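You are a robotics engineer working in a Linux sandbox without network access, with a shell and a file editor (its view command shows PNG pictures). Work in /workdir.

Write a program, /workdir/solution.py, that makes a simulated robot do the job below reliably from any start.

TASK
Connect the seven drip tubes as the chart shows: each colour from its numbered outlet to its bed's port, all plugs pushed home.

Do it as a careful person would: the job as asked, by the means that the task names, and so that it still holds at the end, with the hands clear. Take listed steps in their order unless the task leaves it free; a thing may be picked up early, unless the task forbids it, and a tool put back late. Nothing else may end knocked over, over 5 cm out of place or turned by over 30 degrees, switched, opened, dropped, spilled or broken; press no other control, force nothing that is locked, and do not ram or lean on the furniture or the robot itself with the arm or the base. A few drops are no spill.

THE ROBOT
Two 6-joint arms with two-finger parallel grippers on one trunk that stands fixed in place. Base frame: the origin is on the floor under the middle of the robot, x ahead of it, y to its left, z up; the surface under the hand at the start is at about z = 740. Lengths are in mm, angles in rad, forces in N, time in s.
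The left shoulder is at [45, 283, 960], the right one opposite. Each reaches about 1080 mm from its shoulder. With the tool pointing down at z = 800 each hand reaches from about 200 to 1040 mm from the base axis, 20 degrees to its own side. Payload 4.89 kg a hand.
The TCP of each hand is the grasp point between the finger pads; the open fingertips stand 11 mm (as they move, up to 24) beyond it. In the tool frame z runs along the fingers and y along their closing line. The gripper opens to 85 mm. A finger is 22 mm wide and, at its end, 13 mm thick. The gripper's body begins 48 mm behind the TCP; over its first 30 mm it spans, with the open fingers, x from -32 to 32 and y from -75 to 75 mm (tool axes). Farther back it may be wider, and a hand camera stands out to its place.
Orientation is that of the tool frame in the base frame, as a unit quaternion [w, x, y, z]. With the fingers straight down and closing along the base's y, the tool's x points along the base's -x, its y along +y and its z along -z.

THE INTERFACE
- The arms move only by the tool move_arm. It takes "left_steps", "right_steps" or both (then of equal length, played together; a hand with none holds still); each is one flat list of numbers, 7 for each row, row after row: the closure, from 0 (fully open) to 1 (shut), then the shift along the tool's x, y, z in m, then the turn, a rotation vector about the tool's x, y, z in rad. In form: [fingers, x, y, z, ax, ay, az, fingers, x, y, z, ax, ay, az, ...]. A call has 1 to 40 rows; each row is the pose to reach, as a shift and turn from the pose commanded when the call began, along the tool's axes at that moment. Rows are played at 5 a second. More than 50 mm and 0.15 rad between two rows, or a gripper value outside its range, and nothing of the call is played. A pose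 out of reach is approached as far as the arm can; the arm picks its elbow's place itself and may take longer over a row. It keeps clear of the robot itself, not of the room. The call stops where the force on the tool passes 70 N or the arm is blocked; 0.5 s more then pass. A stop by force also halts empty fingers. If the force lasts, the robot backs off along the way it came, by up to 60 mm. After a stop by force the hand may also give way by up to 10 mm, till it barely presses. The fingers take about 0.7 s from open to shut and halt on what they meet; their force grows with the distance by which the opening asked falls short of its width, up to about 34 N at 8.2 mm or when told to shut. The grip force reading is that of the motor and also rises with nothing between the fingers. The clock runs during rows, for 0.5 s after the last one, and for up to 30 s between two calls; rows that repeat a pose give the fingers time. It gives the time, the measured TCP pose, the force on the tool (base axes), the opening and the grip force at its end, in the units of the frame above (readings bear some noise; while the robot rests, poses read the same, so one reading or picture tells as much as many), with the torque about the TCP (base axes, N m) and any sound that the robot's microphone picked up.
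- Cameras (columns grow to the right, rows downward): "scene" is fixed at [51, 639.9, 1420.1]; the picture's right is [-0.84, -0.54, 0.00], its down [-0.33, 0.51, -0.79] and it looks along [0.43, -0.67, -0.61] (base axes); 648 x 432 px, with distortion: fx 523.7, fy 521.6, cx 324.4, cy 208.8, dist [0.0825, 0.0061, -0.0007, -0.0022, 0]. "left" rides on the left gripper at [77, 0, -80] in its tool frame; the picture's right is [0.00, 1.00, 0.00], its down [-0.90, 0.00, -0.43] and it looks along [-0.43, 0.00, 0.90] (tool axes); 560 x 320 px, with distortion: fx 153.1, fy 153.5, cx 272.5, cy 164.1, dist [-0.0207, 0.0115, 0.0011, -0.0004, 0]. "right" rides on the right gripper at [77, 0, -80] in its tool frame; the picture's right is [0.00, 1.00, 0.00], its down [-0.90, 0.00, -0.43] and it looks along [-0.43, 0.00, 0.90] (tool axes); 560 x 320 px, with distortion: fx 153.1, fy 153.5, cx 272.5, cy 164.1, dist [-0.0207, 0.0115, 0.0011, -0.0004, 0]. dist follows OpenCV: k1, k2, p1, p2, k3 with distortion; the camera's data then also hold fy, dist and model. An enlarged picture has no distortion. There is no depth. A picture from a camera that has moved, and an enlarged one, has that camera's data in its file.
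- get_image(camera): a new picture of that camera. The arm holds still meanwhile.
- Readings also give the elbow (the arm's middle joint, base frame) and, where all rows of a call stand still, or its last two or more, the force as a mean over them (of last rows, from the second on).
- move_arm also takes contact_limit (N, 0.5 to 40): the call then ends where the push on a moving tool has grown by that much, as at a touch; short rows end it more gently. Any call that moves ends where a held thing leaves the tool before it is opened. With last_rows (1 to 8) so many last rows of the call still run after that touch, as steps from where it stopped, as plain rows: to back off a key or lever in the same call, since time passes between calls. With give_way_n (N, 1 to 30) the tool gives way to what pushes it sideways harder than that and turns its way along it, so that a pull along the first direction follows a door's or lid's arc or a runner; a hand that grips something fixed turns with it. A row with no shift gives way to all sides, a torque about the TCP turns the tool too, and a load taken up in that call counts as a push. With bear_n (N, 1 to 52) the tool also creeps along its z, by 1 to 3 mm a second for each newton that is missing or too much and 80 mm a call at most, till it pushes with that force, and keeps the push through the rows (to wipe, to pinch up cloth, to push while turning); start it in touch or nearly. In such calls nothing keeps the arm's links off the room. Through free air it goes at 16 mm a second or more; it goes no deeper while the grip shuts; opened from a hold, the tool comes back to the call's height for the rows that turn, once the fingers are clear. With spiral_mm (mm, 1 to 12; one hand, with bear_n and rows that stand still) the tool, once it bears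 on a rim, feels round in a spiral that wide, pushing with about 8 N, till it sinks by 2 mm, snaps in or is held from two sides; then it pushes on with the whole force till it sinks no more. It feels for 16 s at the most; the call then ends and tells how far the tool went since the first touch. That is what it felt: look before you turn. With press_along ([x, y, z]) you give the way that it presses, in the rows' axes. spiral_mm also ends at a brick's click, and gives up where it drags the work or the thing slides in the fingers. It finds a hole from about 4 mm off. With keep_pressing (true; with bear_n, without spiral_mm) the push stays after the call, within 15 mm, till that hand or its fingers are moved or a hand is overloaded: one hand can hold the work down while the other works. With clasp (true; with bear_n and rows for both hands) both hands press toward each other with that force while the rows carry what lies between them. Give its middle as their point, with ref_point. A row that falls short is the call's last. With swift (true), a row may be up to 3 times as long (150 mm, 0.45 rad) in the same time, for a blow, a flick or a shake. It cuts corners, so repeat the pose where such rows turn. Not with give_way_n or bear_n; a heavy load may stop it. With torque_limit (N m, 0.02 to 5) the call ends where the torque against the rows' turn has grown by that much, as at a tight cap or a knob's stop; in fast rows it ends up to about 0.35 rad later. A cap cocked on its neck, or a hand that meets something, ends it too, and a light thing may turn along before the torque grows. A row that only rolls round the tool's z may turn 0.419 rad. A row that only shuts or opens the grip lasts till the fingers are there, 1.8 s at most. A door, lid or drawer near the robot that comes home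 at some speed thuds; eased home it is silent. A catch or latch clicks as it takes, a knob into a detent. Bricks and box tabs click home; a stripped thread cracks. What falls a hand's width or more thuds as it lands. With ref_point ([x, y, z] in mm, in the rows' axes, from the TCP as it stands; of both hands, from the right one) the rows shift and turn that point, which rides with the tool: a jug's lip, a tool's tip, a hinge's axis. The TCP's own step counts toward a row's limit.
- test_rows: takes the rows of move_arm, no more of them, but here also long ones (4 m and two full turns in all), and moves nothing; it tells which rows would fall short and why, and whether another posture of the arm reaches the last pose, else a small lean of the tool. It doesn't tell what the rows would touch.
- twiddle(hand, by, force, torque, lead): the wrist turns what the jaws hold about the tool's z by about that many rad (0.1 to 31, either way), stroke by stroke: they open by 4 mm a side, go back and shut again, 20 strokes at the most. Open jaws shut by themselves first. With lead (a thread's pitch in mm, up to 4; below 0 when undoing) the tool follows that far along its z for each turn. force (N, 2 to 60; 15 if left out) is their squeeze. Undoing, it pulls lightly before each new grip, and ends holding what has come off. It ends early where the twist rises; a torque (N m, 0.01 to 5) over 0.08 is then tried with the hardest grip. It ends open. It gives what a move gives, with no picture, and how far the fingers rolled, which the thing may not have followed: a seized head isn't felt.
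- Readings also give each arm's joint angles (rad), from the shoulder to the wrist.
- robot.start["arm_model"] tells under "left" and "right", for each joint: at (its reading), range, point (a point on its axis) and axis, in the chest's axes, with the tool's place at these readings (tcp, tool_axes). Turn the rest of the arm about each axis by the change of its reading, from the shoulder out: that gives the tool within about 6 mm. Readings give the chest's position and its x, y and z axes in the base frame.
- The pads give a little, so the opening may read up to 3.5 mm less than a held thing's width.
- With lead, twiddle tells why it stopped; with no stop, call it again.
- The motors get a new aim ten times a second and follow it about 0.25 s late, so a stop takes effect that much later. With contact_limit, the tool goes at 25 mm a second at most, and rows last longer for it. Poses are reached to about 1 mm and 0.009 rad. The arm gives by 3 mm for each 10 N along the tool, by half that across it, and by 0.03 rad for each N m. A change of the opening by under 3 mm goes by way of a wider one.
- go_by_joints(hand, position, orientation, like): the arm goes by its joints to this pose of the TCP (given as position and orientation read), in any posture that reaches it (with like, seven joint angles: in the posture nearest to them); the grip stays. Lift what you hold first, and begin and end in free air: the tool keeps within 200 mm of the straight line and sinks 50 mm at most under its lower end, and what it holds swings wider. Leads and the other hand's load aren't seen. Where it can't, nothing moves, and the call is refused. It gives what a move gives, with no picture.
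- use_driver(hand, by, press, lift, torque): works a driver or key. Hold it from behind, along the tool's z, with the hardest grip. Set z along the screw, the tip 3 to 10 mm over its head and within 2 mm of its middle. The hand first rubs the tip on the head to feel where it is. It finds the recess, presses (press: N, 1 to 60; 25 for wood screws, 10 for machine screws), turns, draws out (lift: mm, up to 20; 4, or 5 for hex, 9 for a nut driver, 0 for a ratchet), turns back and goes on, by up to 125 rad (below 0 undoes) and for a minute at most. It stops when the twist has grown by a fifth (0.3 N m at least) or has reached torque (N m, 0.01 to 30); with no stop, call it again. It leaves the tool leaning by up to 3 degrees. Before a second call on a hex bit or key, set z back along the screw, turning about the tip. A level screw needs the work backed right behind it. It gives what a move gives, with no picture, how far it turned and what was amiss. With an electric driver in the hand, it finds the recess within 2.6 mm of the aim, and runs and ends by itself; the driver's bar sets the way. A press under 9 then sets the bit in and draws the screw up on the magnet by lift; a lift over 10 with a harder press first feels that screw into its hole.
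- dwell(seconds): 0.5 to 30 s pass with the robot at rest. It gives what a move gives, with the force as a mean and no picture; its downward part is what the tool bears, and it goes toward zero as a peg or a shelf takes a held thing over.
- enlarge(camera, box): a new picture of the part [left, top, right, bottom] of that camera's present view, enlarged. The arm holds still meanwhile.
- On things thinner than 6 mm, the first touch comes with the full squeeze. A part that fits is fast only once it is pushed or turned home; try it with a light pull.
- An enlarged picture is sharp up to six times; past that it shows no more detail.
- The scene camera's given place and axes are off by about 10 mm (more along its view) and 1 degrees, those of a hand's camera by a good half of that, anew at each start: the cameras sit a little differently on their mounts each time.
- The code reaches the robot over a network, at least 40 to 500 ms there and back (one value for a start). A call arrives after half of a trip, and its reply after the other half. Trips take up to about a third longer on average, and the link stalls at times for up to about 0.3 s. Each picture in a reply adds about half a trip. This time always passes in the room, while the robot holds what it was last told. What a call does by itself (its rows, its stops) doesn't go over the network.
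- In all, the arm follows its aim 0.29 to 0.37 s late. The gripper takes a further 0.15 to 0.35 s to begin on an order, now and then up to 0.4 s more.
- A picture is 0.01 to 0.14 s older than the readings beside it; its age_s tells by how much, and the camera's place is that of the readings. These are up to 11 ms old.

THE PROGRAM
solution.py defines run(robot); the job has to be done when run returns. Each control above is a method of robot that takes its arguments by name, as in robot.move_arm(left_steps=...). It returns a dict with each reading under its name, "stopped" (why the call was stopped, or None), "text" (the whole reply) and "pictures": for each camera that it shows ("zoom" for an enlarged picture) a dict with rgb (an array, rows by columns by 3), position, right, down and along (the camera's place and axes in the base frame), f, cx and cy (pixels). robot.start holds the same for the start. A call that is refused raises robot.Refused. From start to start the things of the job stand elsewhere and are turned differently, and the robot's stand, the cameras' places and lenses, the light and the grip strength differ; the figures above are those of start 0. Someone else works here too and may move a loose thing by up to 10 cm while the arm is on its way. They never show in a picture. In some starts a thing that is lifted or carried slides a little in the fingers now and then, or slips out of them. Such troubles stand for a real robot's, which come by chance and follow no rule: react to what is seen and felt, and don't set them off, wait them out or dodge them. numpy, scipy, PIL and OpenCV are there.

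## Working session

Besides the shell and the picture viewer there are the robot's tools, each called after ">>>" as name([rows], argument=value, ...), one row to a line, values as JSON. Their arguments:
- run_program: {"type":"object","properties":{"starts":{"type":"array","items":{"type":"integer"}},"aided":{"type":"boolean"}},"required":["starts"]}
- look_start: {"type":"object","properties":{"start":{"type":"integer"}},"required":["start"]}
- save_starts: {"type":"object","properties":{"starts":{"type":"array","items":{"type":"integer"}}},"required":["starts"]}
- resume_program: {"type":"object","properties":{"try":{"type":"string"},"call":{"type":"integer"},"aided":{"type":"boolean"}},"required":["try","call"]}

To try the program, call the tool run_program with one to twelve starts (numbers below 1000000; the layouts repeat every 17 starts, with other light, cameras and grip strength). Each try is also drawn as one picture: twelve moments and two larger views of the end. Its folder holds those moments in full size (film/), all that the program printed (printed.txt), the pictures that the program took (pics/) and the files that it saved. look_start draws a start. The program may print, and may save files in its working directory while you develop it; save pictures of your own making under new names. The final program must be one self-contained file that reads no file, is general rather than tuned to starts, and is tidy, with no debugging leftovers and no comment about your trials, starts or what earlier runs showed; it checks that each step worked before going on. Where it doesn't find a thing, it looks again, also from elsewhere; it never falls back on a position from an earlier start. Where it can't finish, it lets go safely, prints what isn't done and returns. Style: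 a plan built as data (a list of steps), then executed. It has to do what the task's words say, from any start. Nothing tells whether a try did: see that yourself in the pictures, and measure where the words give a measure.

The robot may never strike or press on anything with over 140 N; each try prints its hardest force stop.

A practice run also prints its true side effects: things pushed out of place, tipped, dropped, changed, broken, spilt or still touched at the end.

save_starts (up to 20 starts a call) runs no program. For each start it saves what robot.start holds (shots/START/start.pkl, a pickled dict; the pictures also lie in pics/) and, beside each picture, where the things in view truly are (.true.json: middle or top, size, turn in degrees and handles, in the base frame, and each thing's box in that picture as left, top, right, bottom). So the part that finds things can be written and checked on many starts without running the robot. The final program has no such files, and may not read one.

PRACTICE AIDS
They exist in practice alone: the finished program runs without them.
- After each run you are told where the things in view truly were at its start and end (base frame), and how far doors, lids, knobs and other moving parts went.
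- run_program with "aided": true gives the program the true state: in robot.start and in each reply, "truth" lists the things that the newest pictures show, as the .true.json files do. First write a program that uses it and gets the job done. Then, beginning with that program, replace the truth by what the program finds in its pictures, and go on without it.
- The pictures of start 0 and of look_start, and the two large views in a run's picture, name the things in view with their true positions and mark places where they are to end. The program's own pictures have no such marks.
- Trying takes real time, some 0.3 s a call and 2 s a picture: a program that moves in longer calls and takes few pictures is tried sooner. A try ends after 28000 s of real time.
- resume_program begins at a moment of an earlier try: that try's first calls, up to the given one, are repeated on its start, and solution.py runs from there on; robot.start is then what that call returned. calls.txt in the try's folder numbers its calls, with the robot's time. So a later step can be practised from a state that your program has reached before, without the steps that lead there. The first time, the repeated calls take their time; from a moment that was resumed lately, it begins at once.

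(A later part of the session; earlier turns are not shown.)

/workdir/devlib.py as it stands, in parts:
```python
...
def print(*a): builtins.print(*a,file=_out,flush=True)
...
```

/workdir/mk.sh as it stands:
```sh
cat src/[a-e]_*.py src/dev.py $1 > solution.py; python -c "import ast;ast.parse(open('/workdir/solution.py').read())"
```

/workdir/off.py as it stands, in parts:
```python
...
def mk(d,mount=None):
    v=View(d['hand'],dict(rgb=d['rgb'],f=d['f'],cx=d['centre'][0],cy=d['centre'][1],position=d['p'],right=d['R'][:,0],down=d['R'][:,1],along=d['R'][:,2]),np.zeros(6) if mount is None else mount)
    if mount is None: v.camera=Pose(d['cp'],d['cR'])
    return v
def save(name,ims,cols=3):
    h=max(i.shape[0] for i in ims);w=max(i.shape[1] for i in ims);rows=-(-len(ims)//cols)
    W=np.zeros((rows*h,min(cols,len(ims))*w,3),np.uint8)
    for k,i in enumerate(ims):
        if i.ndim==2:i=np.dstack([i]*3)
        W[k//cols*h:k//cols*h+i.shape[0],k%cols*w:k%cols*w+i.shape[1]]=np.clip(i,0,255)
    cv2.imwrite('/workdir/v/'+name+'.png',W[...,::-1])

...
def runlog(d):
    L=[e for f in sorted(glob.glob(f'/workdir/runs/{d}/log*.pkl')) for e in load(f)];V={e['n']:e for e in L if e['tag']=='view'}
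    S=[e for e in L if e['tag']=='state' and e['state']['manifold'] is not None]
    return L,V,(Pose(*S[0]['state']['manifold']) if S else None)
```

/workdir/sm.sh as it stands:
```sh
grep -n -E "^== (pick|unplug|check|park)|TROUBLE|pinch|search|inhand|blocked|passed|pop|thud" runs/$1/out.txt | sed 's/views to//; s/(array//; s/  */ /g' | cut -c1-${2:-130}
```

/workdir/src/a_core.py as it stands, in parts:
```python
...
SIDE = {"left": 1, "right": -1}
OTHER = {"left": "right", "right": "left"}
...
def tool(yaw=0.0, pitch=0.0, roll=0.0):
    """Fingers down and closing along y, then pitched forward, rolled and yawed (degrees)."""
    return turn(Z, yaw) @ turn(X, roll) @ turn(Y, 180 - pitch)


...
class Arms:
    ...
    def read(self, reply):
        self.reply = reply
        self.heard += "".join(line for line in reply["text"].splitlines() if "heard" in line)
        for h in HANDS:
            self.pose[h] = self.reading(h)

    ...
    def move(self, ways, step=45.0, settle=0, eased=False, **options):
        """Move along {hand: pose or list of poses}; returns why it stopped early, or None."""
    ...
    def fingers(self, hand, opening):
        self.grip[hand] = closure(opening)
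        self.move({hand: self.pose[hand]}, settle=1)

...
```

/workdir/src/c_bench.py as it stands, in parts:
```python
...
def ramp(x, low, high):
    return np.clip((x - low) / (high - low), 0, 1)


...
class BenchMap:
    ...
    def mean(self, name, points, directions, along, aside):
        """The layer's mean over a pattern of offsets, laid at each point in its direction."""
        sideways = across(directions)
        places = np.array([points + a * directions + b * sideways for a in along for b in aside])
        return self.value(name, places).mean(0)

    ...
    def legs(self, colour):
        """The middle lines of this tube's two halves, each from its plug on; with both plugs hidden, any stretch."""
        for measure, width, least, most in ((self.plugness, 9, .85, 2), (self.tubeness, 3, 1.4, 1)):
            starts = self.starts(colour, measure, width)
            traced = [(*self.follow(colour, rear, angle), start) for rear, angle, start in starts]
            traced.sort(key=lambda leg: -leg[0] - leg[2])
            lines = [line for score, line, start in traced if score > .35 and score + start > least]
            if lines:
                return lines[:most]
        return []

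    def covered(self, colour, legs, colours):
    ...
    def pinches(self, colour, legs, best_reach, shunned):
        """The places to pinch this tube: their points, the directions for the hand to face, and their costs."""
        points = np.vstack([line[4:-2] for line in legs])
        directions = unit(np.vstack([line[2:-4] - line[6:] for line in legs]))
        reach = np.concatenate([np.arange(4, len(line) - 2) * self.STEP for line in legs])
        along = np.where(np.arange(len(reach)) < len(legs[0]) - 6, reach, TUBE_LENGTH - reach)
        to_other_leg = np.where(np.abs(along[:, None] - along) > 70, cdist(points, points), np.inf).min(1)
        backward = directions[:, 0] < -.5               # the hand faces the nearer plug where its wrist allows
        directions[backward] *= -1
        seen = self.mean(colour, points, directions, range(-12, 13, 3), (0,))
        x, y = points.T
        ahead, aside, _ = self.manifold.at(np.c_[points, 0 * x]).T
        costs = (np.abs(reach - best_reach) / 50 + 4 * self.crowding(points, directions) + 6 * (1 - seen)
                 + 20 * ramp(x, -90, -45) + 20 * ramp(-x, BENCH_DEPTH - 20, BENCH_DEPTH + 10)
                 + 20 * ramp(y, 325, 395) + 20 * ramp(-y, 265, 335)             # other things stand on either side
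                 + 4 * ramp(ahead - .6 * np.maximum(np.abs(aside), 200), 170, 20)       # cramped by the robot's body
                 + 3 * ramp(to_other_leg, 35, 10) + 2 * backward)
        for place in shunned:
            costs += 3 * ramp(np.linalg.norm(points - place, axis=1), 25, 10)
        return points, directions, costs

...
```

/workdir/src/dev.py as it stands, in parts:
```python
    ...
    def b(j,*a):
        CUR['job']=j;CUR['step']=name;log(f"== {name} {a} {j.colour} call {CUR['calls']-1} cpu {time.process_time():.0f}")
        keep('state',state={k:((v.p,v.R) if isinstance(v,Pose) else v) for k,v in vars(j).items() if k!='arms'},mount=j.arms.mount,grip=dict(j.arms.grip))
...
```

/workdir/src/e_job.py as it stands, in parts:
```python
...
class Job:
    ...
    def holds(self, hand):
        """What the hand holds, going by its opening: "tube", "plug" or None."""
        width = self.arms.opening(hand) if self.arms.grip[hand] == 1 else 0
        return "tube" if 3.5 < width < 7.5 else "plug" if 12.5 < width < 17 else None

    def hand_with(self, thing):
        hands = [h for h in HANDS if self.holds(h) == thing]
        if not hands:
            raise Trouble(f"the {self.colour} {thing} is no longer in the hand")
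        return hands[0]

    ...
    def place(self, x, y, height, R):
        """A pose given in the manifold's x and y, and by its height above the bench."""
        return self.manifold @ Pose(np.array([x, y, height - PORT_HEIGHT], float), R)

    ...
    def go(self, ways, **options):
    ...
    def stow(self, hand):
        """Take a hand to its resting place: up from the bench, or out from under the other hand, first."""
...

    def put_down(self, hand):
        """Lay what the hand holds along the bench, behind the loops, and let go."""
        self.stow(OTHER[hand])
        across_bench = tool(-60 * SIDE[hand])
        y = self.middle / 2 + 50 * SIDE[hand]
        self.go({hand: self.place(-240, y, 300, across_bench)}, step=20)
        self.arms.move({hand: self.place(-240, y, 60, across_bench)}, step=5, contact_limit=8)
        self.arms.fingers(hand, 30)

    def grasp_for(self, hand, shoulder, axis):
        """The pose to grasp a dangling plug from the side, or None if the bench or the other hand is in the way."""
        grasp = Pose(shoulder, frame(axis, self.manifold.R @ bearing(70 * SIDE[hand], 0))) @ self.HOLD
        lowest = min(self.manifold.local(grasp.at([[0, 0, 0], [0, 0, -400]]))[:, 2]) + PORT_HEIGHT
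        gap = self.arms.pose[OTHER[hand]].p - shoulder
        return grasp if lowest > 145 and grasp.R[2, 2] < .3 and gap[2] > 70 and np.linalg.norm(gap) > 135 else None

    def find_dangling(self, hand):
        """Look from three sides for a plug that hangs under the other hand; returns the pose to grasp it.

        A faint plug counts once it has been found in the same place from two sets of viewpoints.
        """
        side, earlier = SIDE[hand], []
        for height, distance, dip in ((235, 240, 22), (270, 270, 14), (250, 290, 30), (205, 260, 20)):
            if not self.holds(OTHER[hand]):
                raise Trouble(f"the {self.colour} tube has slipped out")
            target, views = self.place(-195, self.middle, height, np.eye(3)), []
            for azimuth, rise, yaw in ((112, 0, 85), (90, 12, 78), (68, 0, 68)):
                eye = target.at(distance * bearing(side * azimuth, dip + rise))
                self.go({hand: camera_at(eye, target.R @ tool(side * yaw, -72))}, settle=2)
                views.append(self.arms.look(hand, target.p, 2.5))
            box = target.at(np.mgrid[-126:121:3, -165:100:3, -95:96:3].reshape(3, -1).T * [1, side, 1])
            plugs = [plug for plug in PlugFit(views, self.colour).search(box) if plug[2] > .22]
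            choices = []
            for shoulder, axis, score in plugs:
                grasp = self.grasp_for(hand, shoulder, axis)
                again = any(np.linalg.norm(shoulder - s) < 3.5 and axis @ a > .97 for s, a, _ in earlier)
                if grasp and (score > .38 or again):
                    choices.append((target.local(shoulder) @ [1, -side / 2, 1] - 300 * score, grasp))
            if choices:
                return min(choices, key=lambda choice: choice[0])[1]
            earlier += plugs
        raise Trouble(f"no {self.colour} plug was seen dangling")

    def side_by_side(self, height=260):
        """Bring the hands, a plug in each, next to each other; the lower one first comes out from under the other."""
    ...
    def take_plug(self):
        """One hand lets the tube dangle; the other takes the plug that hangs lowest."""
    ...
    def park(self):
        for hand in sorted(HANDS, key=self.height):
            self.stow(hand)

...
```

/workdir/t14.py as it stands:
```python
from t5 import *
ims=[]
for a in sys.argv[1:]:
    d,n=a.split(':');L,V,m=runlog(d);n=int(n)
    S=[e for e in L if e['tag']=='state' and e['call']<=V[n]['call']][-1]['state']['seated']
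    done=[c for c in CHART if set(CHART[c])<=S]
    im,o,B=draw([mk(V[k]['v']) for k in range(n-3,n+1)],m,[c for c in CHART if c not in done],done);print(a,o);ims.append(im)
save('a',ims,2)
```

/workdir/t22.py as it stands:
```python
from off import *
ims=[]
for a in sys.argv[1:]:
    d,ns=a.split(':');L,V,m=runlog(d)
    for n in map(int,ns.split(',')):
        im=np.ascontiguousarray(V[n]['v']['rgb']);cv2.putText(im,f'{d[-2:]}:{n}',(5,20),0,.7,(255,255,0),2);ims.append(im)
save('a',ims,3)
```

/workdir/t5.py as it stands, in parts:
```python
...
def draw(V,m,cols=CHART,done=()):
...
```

View /workdir/v/a.png

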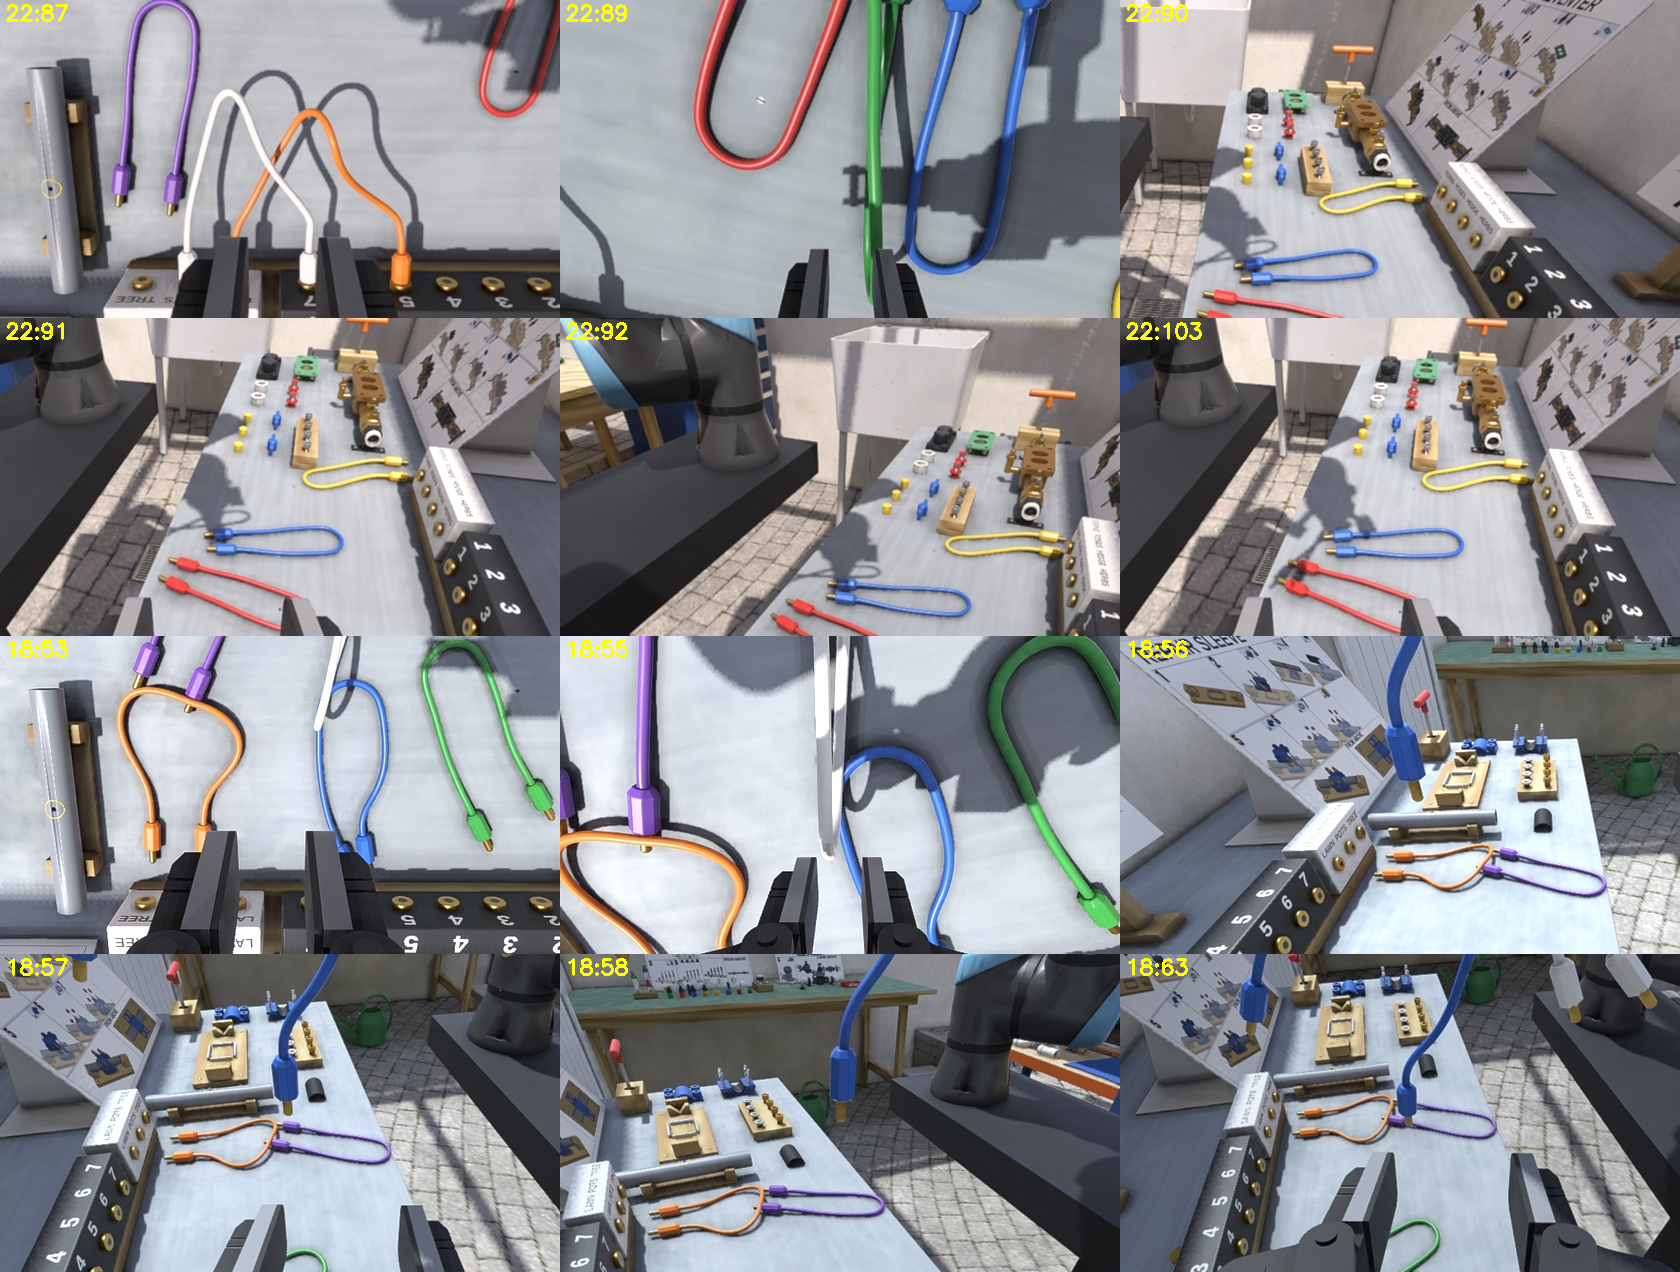

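```bash
cd /workdir && python - <<'E'
def sub(f,a,b):
    s=open(f).read(); assert s.count(a)==1,(f,a,s.count(a)); open(f,'w').write(s.replace(a,b))
e='src/e_job.py'
s=open(e).read()
a=s.index('    def put_down(self, hand):'); b=s.index('    def grasp_for(')
s=s[:a]+'''    def put_down(self, hand):
        """Lay what the hand holds behind the loops, drawing it sideways so that it lies flat, and let go."""
        self.stow(OTHER[hand])
        first, last = (self.place(-240, self.middle / 2 + aside * SIDE[hand], height, tool())
                       for aside, height in ((-70, 290), (170, 50)))
        self.go({hand: first}, step=20)
        self.arms.move({hand: last}, step=5, contact_limit=8)
        self.arms.fingers(hand, 30)

'''+s[b:]
open(e,'w').write(s)
sub(e,'''            earlier += plugs
        raise''','''            earlier += plugs
        if not earlier and self.holds(OTHER[hand]) == "tube":           # it is caught up in itself
            self.put_down(OTHER[hand])
        raise''')
E
cat > down_test.py <<'E'

_pu=Job.pick_up_tube
FL=set()
def _pick(self):
    _pu(self)
    if self.colour not in FL:
        FL.add(self.colour);hand=self.hand_with('tube')
        if len(FL)%2==0:
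            self.take_plug();hand=self.hand_with('plug')
        self.put_down(hand)
        self.park()
        c=self.colour;ot=Job.open_tubes;Job.open_tubes=lambda j:[c]
        try:_pu(self)
        finally:Job.open_tubes=ot
Job.pick_up_tube=_pick
_ot=Job.open_tubes
Job.open_tubes=lambda j:[c for c in _ot(j) if c in ('blue','yellow','purple','white')]
E
sh mk.sh down_test.py
```

```text
(no output)
```

>>> run_program(starts=[21,28,33])

```text
start 21: the program ran to its end; ended at 967 s after 476 calls; force stops 0; side effects: none; picture: runs/032_start21/film.png
truly, at the start (base frame, mm): red drip tube middle [409.0, 183.0, 744.0]; red plug middle [504.0, 147.0, 747.0], turned -97.0 degrees; red plug middle [510.0, 195.0, 747.0], turned -97.0 degrees; blue drip tube middle [422.0, -193.0, 744.0]; blue plug middle [516.0, -151.0, 747.0], turned -52.0 degrees; blue plug middle [479.0, -106.0, 747.0], turned -47.0 degrees; yellow drip tube middle [237.0, 234.0, 744.0]; yellow plug middle [315.0, 166.0, 747.0], turned -116.0 degrees; yellow plug middle [340.0, 225.0, 747.0], turned -110.0 degrees; green drip tube middle [424.0, 72.0, 744.0]; green plug middle [522.0, 45.0, 747.0], turned -92.0 degrees; green plug middle [524.0, 93.0, 747.0], turned -92.0 degrees; orange drip tube middle [402.0, -259.0, 746.0]; orange plug middle [488.0, -308.0, 748.0], turned -133.0 degrees; orange plug middle [470.0, -334.0, 747.0], turned -125.0 degrees; purple drip tube middle [249.0, -361.0, 744.0]
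truly, at the end (base frame, mm): red drip tube middle [409.0, 183.0, 744.0]; red plug middle [504.0, 147.0, 747.0], turned -97.0 degrees; red plug middle [510.0, 195.0, 747.0], turned -97.0 degrees; blue drip tube middle [453.0, 113.0, 785.0]; blue plug middle [533.0, 225.0, 790.0], turned 91.0 degrees; blue plug middle [533.0, 0.0, 790.0], turned 89.0 degrees; yellow drip tube middle [445.0, 53.0, 786.0]; yellow plug middle [533.0, -40.0, 790.0], turned -90.0 degrees; yellow plug middle [533.0, 145.0, 790.0], turned -89.0 degrees; green drip tube middle [424.0, 72.0, 744.0]; green plug middle [522.0, 45.0, 747.0], turned -92.0 degrees; green plug middle [524.0, 93.0, 747.0], turned -92.0 degrees; orange drip tube middle [398.0, -263.0, 744.0]; orange plug middle [490.0, -303.0, 747.0], turned -127.0 degrees; orange plug middle [469.0, -332.0, 747.0], turned -121.0 degrees; purple drip tube middle [445.0, -254.0, 788.0]
pick_up_tube: the fingers missed the purple tube
pick_up_tube: the white tube is no longer where it was seen
pick_up_tube: the fingers missed the purple tube
Not done: the red tube from outlet 1 to ROSES.
Not done: the green tube from outlet 4 to HERBS.
Not done: the orange tube from outlet 5 to LAWN.

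start 28: the program ran to its end; ended at 890 s after 416 calls; force stops 0; side effects: none; picture: runs/032_start28/film.png
truly, at the start (base frame, mm): red drip tube middle [298.0, 184.0, 744.0]; red plug middle [384.0, 129.0, 747.0], turned -109.0 degrees; red plug middle [400.0, 174.0, 747.0], turned -109.0 degrees; blue drip tube middle [356.0, -2.0, 744.0]; blue plug middle [453.0, -33.0, 747.0], turned -94.0 degrees; blue plug middle [457.0, 15.0, 747.0], turned -94.0 degrees; yellow drip tube middle [460.0, 195.0, 744.0]; yellow plug middle [559.0, 162.0, 747.0], turned -87.0 degrees; yellow plug middle [556.0, 210.0, 747.0], turned -87.0 degrees; green drip tube middle [447.0, 97.0, 744.0]; green plug middle [544.0, 74.0, 747.0], turned -95.0 degrees; green plug middle [548.0, 122.0, 747.0], turned -95.0 degrees; orange drip tube middle [454.0, -96.0, 744.0]; orange plug middle [551.0, -125.0, 747.0], turned -121.0 degrees; orange plug middle [527.0, -167.0, 747.0], turned -121.0 degrees; purple drip tube middle [443.0, -305.0, 744.0]
truly, at the end (base frame, mm): red drip tube middle [298.0, 184.0, 744.0]; red plug middle [384.0, 129.0, 747.0], turned -109.0 degrees; red plug middle [399.0, 174.0, 747.0], turned -110.0 degrees; blue drip tube middle [503.0, 164.0, 790.0]; blue plug middle [583.0, 275.0, 790.0], turned 92.0 degrees; blue plug middle [583.0, 51.0, 790.0], turned 89.0 degrees; yellow drip tube middle [496.0, 105.0, 778.0]; yellow plug middle [583.0, 10.0, 790.0], turned -90.0 degrees; yellow plug middle [583.0, 195.0, 790.0], turned -88.0 degrees; green drip tube middle [447.0, 97.0, 744.0]; green plug middle [544.0, 74.0, 747.0], turned -95.0 degrees; green plug middle [548.0, 122.0, 747.0], turned -95.0 degrees; orange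 drip tube middle [454.0, -96.0, 744.0]; orange plug middle [551.0, -125.0, 747.0], turned -121.0 degrees; orange plug middle [527.0, -166.0, 747.0], turned -120.0 degrees; purple drip tube middle [494.0, -202.0, 790.0]
Not done: the red tube from outlet 1 to ROSES.
Not done: the green tube from outlet 4 to HERBS.
Not done: the orange tube from outlet 5 to LAWN.

start 33: the program ran to its end; ended at 931 s after 434 calls; force stops 0; side effects: none; picture: runs/032_start33/film.png
truly, at the start (base frame, mm): red drip tube middle [752.0, 159.0, 744.0]; red plug middle [852.0, 138.0, 747.0], turned -88.0 degrees; red plug middle [851.0, 186.0, 747.0], turned -88.0 degrees; blue drip tube middle [740.0, 61.0, 750.0]; blue plug middle [832.0, 27.0, 747.0], turned -104.0 degrees; blue plug middle [844.0, 73.0, 747.0], turned -104.0 degrees; yellow drip tube middle [584.0, 191.0, 744.0]; yellow plug middle [681.0, 224.0, 747.0], turned -58.0 degrees; yellow plug middle [655.0, 264.0, 747.0], turned -58.0 degrees; green drip tube middle [671.0, 38.0, 744.0]; green plug middle [772.0, 56.0, 747.0], turned -66.0 degrees; green plug middle [752.0, 100.0, 747.0], turned -66.0 degrees; orange drip tube middle [704.0, -183.0, 744.0]; orange plug middle [805.0, -166.0, 747.0], turned -94.0 degrees; orange plug middle [801.0, -214.0, 747.0], turned -94.0 degrees; purple drip tube middle [768.0, -227.0, 745.0]
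truly, at the end (base frame, mm): red drip tube middle [752.0, 160.0, 744.0]; red plug middle [852.0, 138.0, 747.0], turned -88.0 degrees; red plug middle [851.0, 186.0, 747.0], turned -88.0 degrees; blue drip tube middle [804.0, 164.0, 785.0]; blue plug middle [883.0, 275.0, 790.0], turned 92.0 degrees; blue plug middle [883.0, 50.0, 790.0], turned 90.0 degrees; yellow drip tube middle [795.0, 103.0, 785.0]; yellow plug middle [883.0, 10.0, 790.0], turned -90.0 degrees; yellow plug middle [883.0, 195.0, 790.0], turned -89.0 degrees; green drip tube middle [668.0, 55.0, 744.0]; green plug middle [769.0, 63.0, 747.0], turned -71.0 degrees; green plug middle [752.0, 112.0, 747.0], turned -70.0 degrees; orange drip tube middle [704.0, -184.0, 744.0]; orange plug middle [805.0, -166.0, 747.0], turned -94.0 degrees; orange plug middle [801.0, -218.0, 747.0], turned -95.0 degrees; purple drip tube middle [796.0, -206.0, 783.0]
Not done: the red tube from outlet 1 to ROSES.
Not done: the green tube from outlet 4 to HERBS.
Not done: the orange tube from outlet 5 to LAWN.
```

```bash
cd /workdir; for s in 21 28 33; do echo "--- $s"; sh sm.sh 032_start$s 120 | grep -E "pinch|TROUBLE|thud"; done; grep -h inhand runs/03[12]_*/out.txt | awk '{print $NF}' | sort | uniq -c | tr '\n' ';'; grep -n -B12 TROUBLE runs/032_start21/out.txt | cut -c1-170
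```

```text
--- 21
27: pinch blue [-150.5 -105.2] [0.7 0.7] 22
50: pinch blue [-239.7 -129. ] [1. 0.1] 27
121: pinch yellow [-237.8 320.3] [ 0.9 -0.3] 46
143: #145 t=290.8 l [-214.5 78.9 391.4] err [0. 0. 0.] 0.0 F [-0.2, 0.0, 0.4] op 30.4 heard: thud
156: pinch yellow [-273.2 -83.3] [1. 0.3] 54
226: pinch purple [-199.1 -260.9] [0.9 0.5] 73
234:!! TROUBLE the fingers missed the purple tube
245: pinch white [-246. -24.3] [1. 0.] 78
268: pinch white [-294.4 -55.5] [1. 0.3] 83
272:!! TROUBLE the white tube is no longer where it was seen
283: pinch white [-255. -40.2] [0.9 0.4] 88
360: pinch purple [-196.7 -259.1] [0.8 0.5] 113
371:!! TROUBLE the fingers missed the purple tube
381: pinch purple [-250.6 -234.8] [0.9 0.4] 118
406: #397 t=792.9 r [-214.6 80.9 388.3] err [0. 0. 0.] 0.0 F [0.2, 0.8, 0.0] op 30.1 heard: thud
419: pinch purple [-270. 212.3] [ 1. -0.1] 126
--- 28
27: pinch purple [-173.6 -253.2] [1. 0.3] 22
50: pinch purple [-245.8 -151. ] [1. 0.] 27
121: pinch yellow [-149.5 256.3] [ 1. -0.2] 46
156: pinch yellow [-302.4 -131.7] [1. 0.2] 54
226: pinch blue [-255.9 -0.3] [ 1. -0.1] 73
249: pinch blue [-269.8 -82.6] [0.9 0.5] 78
318: pinch white [-96.2 5.6] [0.8 0.7] 97
353: pinch white [-317.2 222.8] [ 0.7 -0.7] 105
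375: #374 t=813.6 l [-216.1 29.4 390.1] err [0. 0. 0.] 0.0 F [1.1, 0.7, 0.2] op 30.0 heard: thud
--- 33
27: pinch purple [-140.6 -227.4] [ 1. -0.2] 22
50: pinch purple [-291.2 -82.9] [0.8 0.7] 27
131: pinch white [-208. -90.7] [1. 0.3] 49
170: pinch white [-266. 179.3] [1. 0.] 65
192: #200 t=420.8 l [-214. 28.9 391.2] err [0. 0. 0.] 0.0 F [0.5, -0.1, 0.3] op 29.9 heard: thud
240: pinch blue [-172.6 61.4] [ 1. -0.] 84
263: pinch blue [-263.5 180.4] [1. 0.] 89
332: pinch yellow [-315.9 246.1] [0.9 0.5] 108
367: pinch yellow [-318.9 -155.5] [1. 0.] 116
      1 0.66;      1 0.67;      1 0.7;      3 0.71;      7 0.72;      9 0.73;      5 0.74;     10 0.75;      7 0.76;      4 0.77;      2 0.78;222-  #220 t=456.6 l [-154.  234.  308.] err [-0.9 -1.   0.1] 0.2 F [0.4, 1.0, 0.2] op 16.6  
223-  #220 t=456.6 r [-153.4 -145.2  307.4] err [-0.3 -0.2 -0.5] 0.3 F [-0.5, -0.3, 0.0] op 16.6  
224-   option purple 2 cov 0 cost 5.7 [-199.1 -260.9]
225-   option white 1 cov 20 cost 2.4 [-307.8  -26.4]
226-  pinch purple [-199.1 -260.9] [0.9 0.5] views to 73
227-  reach False ('r', array([-214.1, -260.9,  -31. ]), array([29., -0.,  0.]))
228-  reach True ('r', array([-211.2, -259.3,  -29.4]), array([ 29., -10.,   0.]))
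229-  #227 t=462.5 r [-184.1 -252.9   50.6] err [ 0.  -0.3  1.2] 0.2 F [0.1, -0.6, 0.7] op 16.6  
230-  #227 t=462.5 l [-170.1  411.4  310.7] err [-0.1  1.7  0.7] 0.1 F [1.2, 0.5, 0.4] op 16.6  
231-  recentre [-6.5 -4.8] [79.9 60.2]
232-  #229 t=464.5 r [-194.3 -256.2   33.9] err [-0.3  0.7 -0.8] 0.5 F [0.3, 0.4, 0.1] op 16.6  
233-  #230 t=467.5 r [-200.5 -262.1  -11.1] err [ 0.2 -0.2  1.5] 0.3 F [0.2, -0.7, -0.6] op 16.6 stopped in row 10 (right hand): the force on the tool changed by as much 
234:!! TROUBLE the fingers missed the purple tube
--
260-  #254 t=523.1 r [-239.  -131.9    1.1] err [ 1.  -1.7  1.1] 0.4 F [0.3, -0.8, -0.6] op 5.0  
261-  #255 t=524.6 r [-239.  -131.9    1.2] err [0.  0.  0.1] 0.0 F [-0.3, -0.2, -0.1] op 30.3  
262-  #256 t=527.0 r [-170.5 -252.5  310.7] err [-0.5 -2.2  0.7] 0.5 F [-0.1, -0.2, -0.6] op 30.3  
263-  #257 t=527.9 l [-169.6  409.7  310.3] err [ 0.4 -0.   0.3] 0.6 F [0.4, 0.3, 0.6] op 16.0  
264-== pick_up_tube () white call 257 cpu 55
265-  #258 t=529.9 l [-152.   235.7  306.3] err [ 1.1  0.7 -1.6] 0.5 F [0.2, -0.2, -0.8] op 16.0  
266-  #258 t=529.9 r [-153.3 -145.   307.6] err [-0.2 -0.  -0.3] 0.4 F [-0.1, -0.2, -0.1] op 16.3  
267-   option white 1 cov 20 cost 2.4 [-294.4  -55.5]
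268-  pinch white [-294.4  -55.5] [1.  0.3] views to 83
269-  reach True ('r', array([-309.4,  -55.5,  -31. ]), array([16., -0.,  0.]))
270-  #264 t=535.0 r [-293.   -53.5   47.3] err [ 1.3  2.1 -1.7] 0.4 F [-0.4, -0.6, 0.1] op 16.3  
271-  #264 t=535.0 l [-171.5  409.7  310.4] err [-1.5 -0.   0.4] 0.4 F [0.4, -0.2, -0.3] op 16.0  
272:!! TROUBLE the white tube is no longer where it was seen
--
359-   option purple 2 cov 0 cost 4.2 [-196.7 -259.1]
360-  pinch purple [-196.7 -259.1] [0.8 0.5] views to 113
361-  reach False ('r', array([-211.7, -259.1,  -31. ]), array([32., -0.,  0.]))
362-  reach True ('r', array([-208.9, -257.3,  -29.4]), array([ 32., -10.,   0.]))
363-  #355 t=709.4 r [-181.9 -251.2   49.2] err [ 0.2 -1.2 -0.2] 0.5 F [0.3, -0.2, 0.0] op 17.3  
364-  #355 t=709.4 l [-171.1  409.9  311.9] err [-1.1  0.2  1.9] 0.3 F [0.4, 0.0, -0.9] op 16.6  
365-  recentre [-0.8  1.3] [91.4 40.7]
366-  #357 t=711.1 r [-184.6 -251.8   34.3] err [-0.4  0.1 -0.4] 0.4 F [-0.3, -0.4, 0.4] op 17.3  
367-  #358 t=713.8 r [-190.6 -254.5  -11.7] err [1.2 0.8 0.9] 0.4 F [1.2, -0.4, 1.6] op 17.3  
368-  #359 t=715.0 r [-191.1 -254.9  -12.4] err [2.  0.9 8.1] 0.4 F [0.1, 0.3, 0.5] op 17.3 stopped in row 3 (right hand): the force on the tool changed by as much as was
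369-  #360 t=716.0 r [-191.  -254.9  -12.4] err [ 0.1  0.  -0.5] 0.0 F [-0.6, -0.3, 0.1] op 17.3  
370-  #361 t=717.5 r [-190.4 -254.   -10.4] err [0.6 0.9 2. ] 0.2 F [-0.2, 0.1, 5.5] op 0.0  
371:!! TROUBLE the fingers missed the purple tube
```

```bash
cd /workdir && python t14.py 032_start21:73 032_start21:83 && cp v/a.png v/b.png && python t22.py 032_start21:74,84,114 && python - <<'E'
import cv2,numpy as np
a=cv2.imread('/workdir/v/a.png');b=cv2.imread('/workdir/v/b.png')
w=max(a.shape[1],b.shape[1]);p=lambda i:np.pad(i,((0,0),(0,w-i.shape[1]),(0,0)))
cv2.imwrite('/workdir/v/a.png',np.vstack([p(b),p(a)]))
E
```

```text
032_start21:73 ['r2 0 0.2', 'g2 0 5.9', 'o2 0 0.5', 'p2 0 5.7', 'w1 20 2.4']
032_start21:83 ['r2 0 0.1', 'g2 0 5.9', 'o1 20 0.1', 'p2 0 3.5', 'w1 20 2.4']
```

View /workdir/v/a.png

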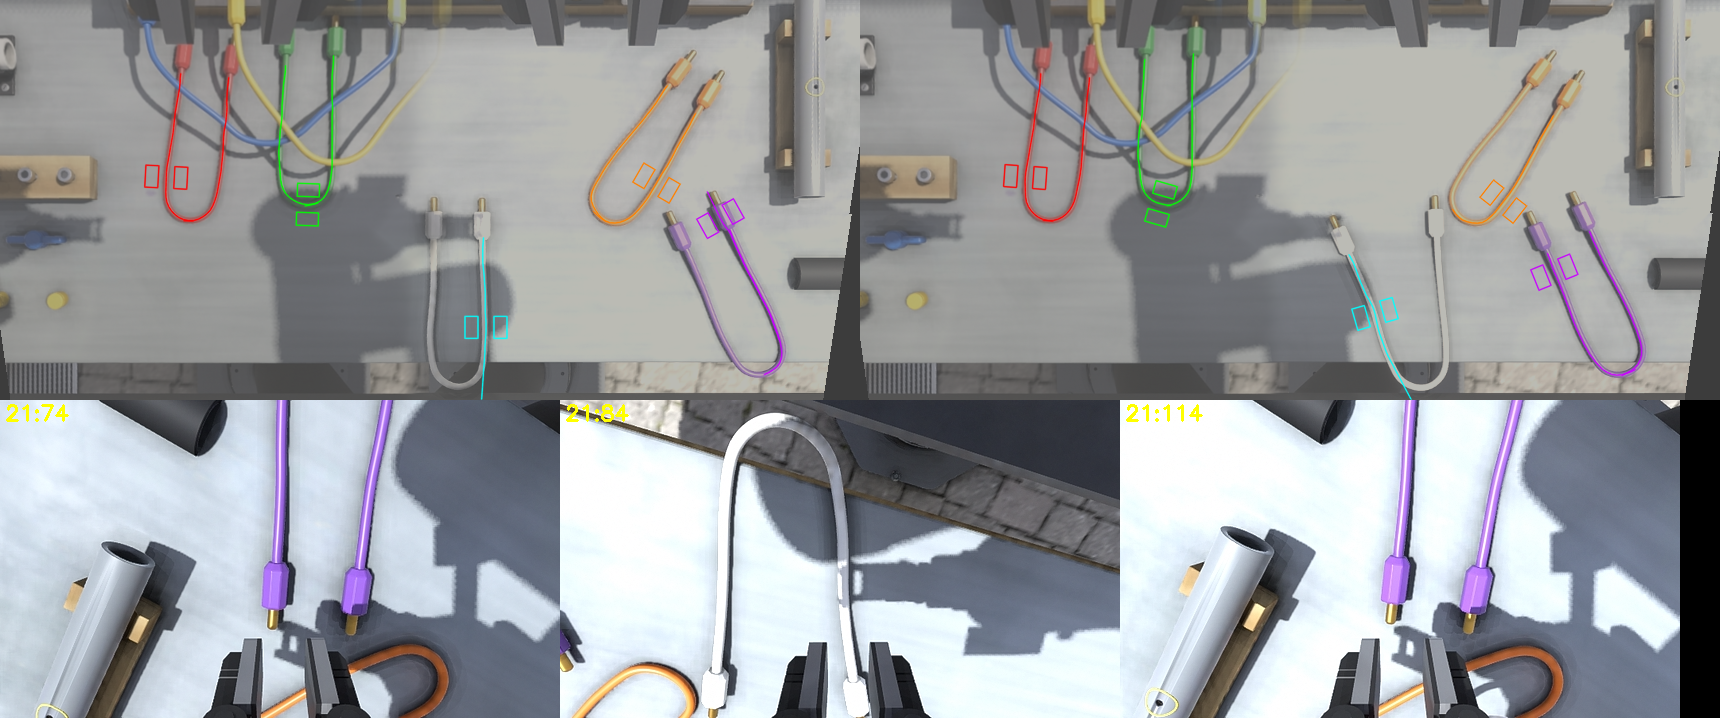

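```bash
cd /workdir && python - <<'E'
def sub(f,a,b):
    s=open(f).read(); assert s.count(a)==1,(f,a,s.count(a)); open(f,'w').write(s.replace(a,b))
c='src/c_bench.py'
sub(c,'''            if lines:
                return lines[:most]
''','''            if lines:
                distinct = [line for line in lines if np.median(cdist(line, lines[0]).min(1)) > 5]
                return [lines[0], *distinct][:most]
''')
sub(c,'''        x, y = points.T
''','''        thick = self.mean(colour, points, directions, range(-12, 13, 6), (-6, 6))
        x, y = points.T
''')
sub(c,"+ 3 * ramp(to_other_leg, 35, 10) + 2 * backward)","+ 6 * thick + 3 * ramp(to_other_leg, 35, 10) + 2 * backward)")
E
cat > t24.py <<'E'
from t5 import *
# draw all first surveys
ims=[]
for d in sys.argv[2:]:
    L,V,m=runlog(d)
    e=[e for e in L if e['tag']=='state' and e['step']=='pick_up_tube'][0]
    n=min(k for k in V if V[k]['call']>e['call'])
    im,o,B=draw([mk(V[k]['v']) for k in range(n,n+4)],m);print(d,o);ims.append(im)
save(sys.argv[1],ims,2)
E
python t24.py a 027_start17 024_start18 027_start19 027_start37 032_start21 027_start22 027_start40 024_start24; python t24.py b 027_start25 027_start26 024_start27 027_start28 027_start29 027_start30 027_start31 024_start32 024_start33 027_start38;  cp v/a.png v/c.png; python t14.py 032_start21:73 032_start21:113 027_start37:69 027_start29:153
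```

```text
027_start17 ['r2 0 0.0', 'b2 11 1.4', 'y2 0 0.4', 'g2 0 0.9', 'o2 0 0.8', 'p2 0 0.4', 'w2 0 1.4']
024_start18 ['r2 0 0.2', 'b1 20 4.1', 'y2 0 0.0', 'g2 3 1.5', 'o2 0 0.1', 'p2 0 0.0', 'w2 4 0.2']
027_start19 ['r2 5 0.3', 'b2 0 0.0', 'y2 0 0.1', 'g2 0 0.0', 'o2 0 0.0', 'p2 0 0.6', 'w2 0 0.3']
027_start37 ['r2 24 0.4', 'b2 0 0.1', 'y2 18 0.0', 'g1 20 0.5', 'o2 27 0.0', 'p2 0 0.0', 'w2 0 0.1']
032_start21 ['r2 0 0.0', 'b2 9 0.4', 'y2 0 1.9', 'g2 0 0.0', 'o1 29 1.5', 'p2 0 3.4', 'w1 20 2.6']
027_start22 ['r2 0 0.1', 'b1 20 3.2', 'y2 0 0.1', 'g2 18 1.1', 'o2 0 0.2', 'p2 0 0.3', 'w2 10 0.0']
027_start40 ['r2 0 0.0', 'b2 0 3.0', 'y2 16 0.2', 'g2 8 0.1', 'o2 0 0.1', 'p2 4 0.4', 'w2 12 0.0']
024_start24 ['r2 0 0.2', 'b2 0 0.3', 'y2 4 0.4', 'g2 6 0.9', 'o2 0 0.1', 'p2 0 0.6', 'w2 5 0.0']
027_start25 ['r2 0 0.4', 'b2 0 0.2', 'y2 0 0.1', 'g2 6 0.4', 'o2 20 0.0', 'p2 0 0.3', 'w2 0 0.9']
027_start26 ['r2 0 0.0', 'b2 30 1.3', 'y2 0 0.0', 'g2 0 0.0', 'o2 0 0.1', 'p2 27 1.5', 'w2 3 1.5']
024_start27 ['r2 0 0.1', 'b2 0 0.2', 'y2 0 0.2', 'g2 0 0.2', 'o2 14 1.5', 'p2 0 0.0', 'w2 16 2.0']
027_start28 ['r2 0 0.2', 'b2 0 0.0', 'y2 0 0.0', 'g2 0 0.3', 'o2 13 0.1', 'p2 0 0.0', 'w2 0 1.4']
027_start29 ['r2 13 0.6', 'b1 20 0.3', 'y2 0 0.2', 'g2 0 0.0', 'o2 0 3.0', 'p2 5 0.0', 'w2 0 0.3']
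027_start30 ['r2 0 0.0', 'b2 0 0.0', 'y2 0 1.0', 'g2 0 0.1', 'o2 0 0.8', 'p2 6 0.5', 'w2 0 0.0']
027_start31 ['r2 0 1.1', 'b2 0 0.7', 'y2 0 0.0', 'g2 0 0.1', 'o2 0 1.3', 'p2 11 0.0', 'w1 20 0.0']
024_start32 ['r2 0 0.1', 'b2 0 0.7', 'y2 0 0.1', 'g2 0 0.3', 'o2 0 0.0', 'p2 0 0.0', 'w2 0 0.0']
024_start33 ['r2 0 0.0', 'b2 0 2.9', 'y2 0 0.5', 'g2 19 4.1', 'o2 4 0.0', 'p2 0 0.1', 'w2 0 0.0']
027_start38 ['r2 0 1.0', 'b2 16 0.0', 'y2 0 1.9', 'g2 0 0.0', 'o2 0 0.2', 'p2 0 3.4', 'w1 20 2.8']
032_start21:73 ['r2 0 0.2', 'g2 0 6.6', 'o2 0 0.5', 'p2 0 3.4', 'w1 20 2.5']
032_start21:113 ['r2 0 0.1', 'g2 0 7.0', 'o2 0 2.3', 'p2 0 2.6']
027_start37:69 ['r2 22 0.4', 'b2 0 0.1', 'y2 17 0.0', 'g1 20 0.6', 'o2 0 5.4']
027_start29:153 ['o2 0 12.4']
```

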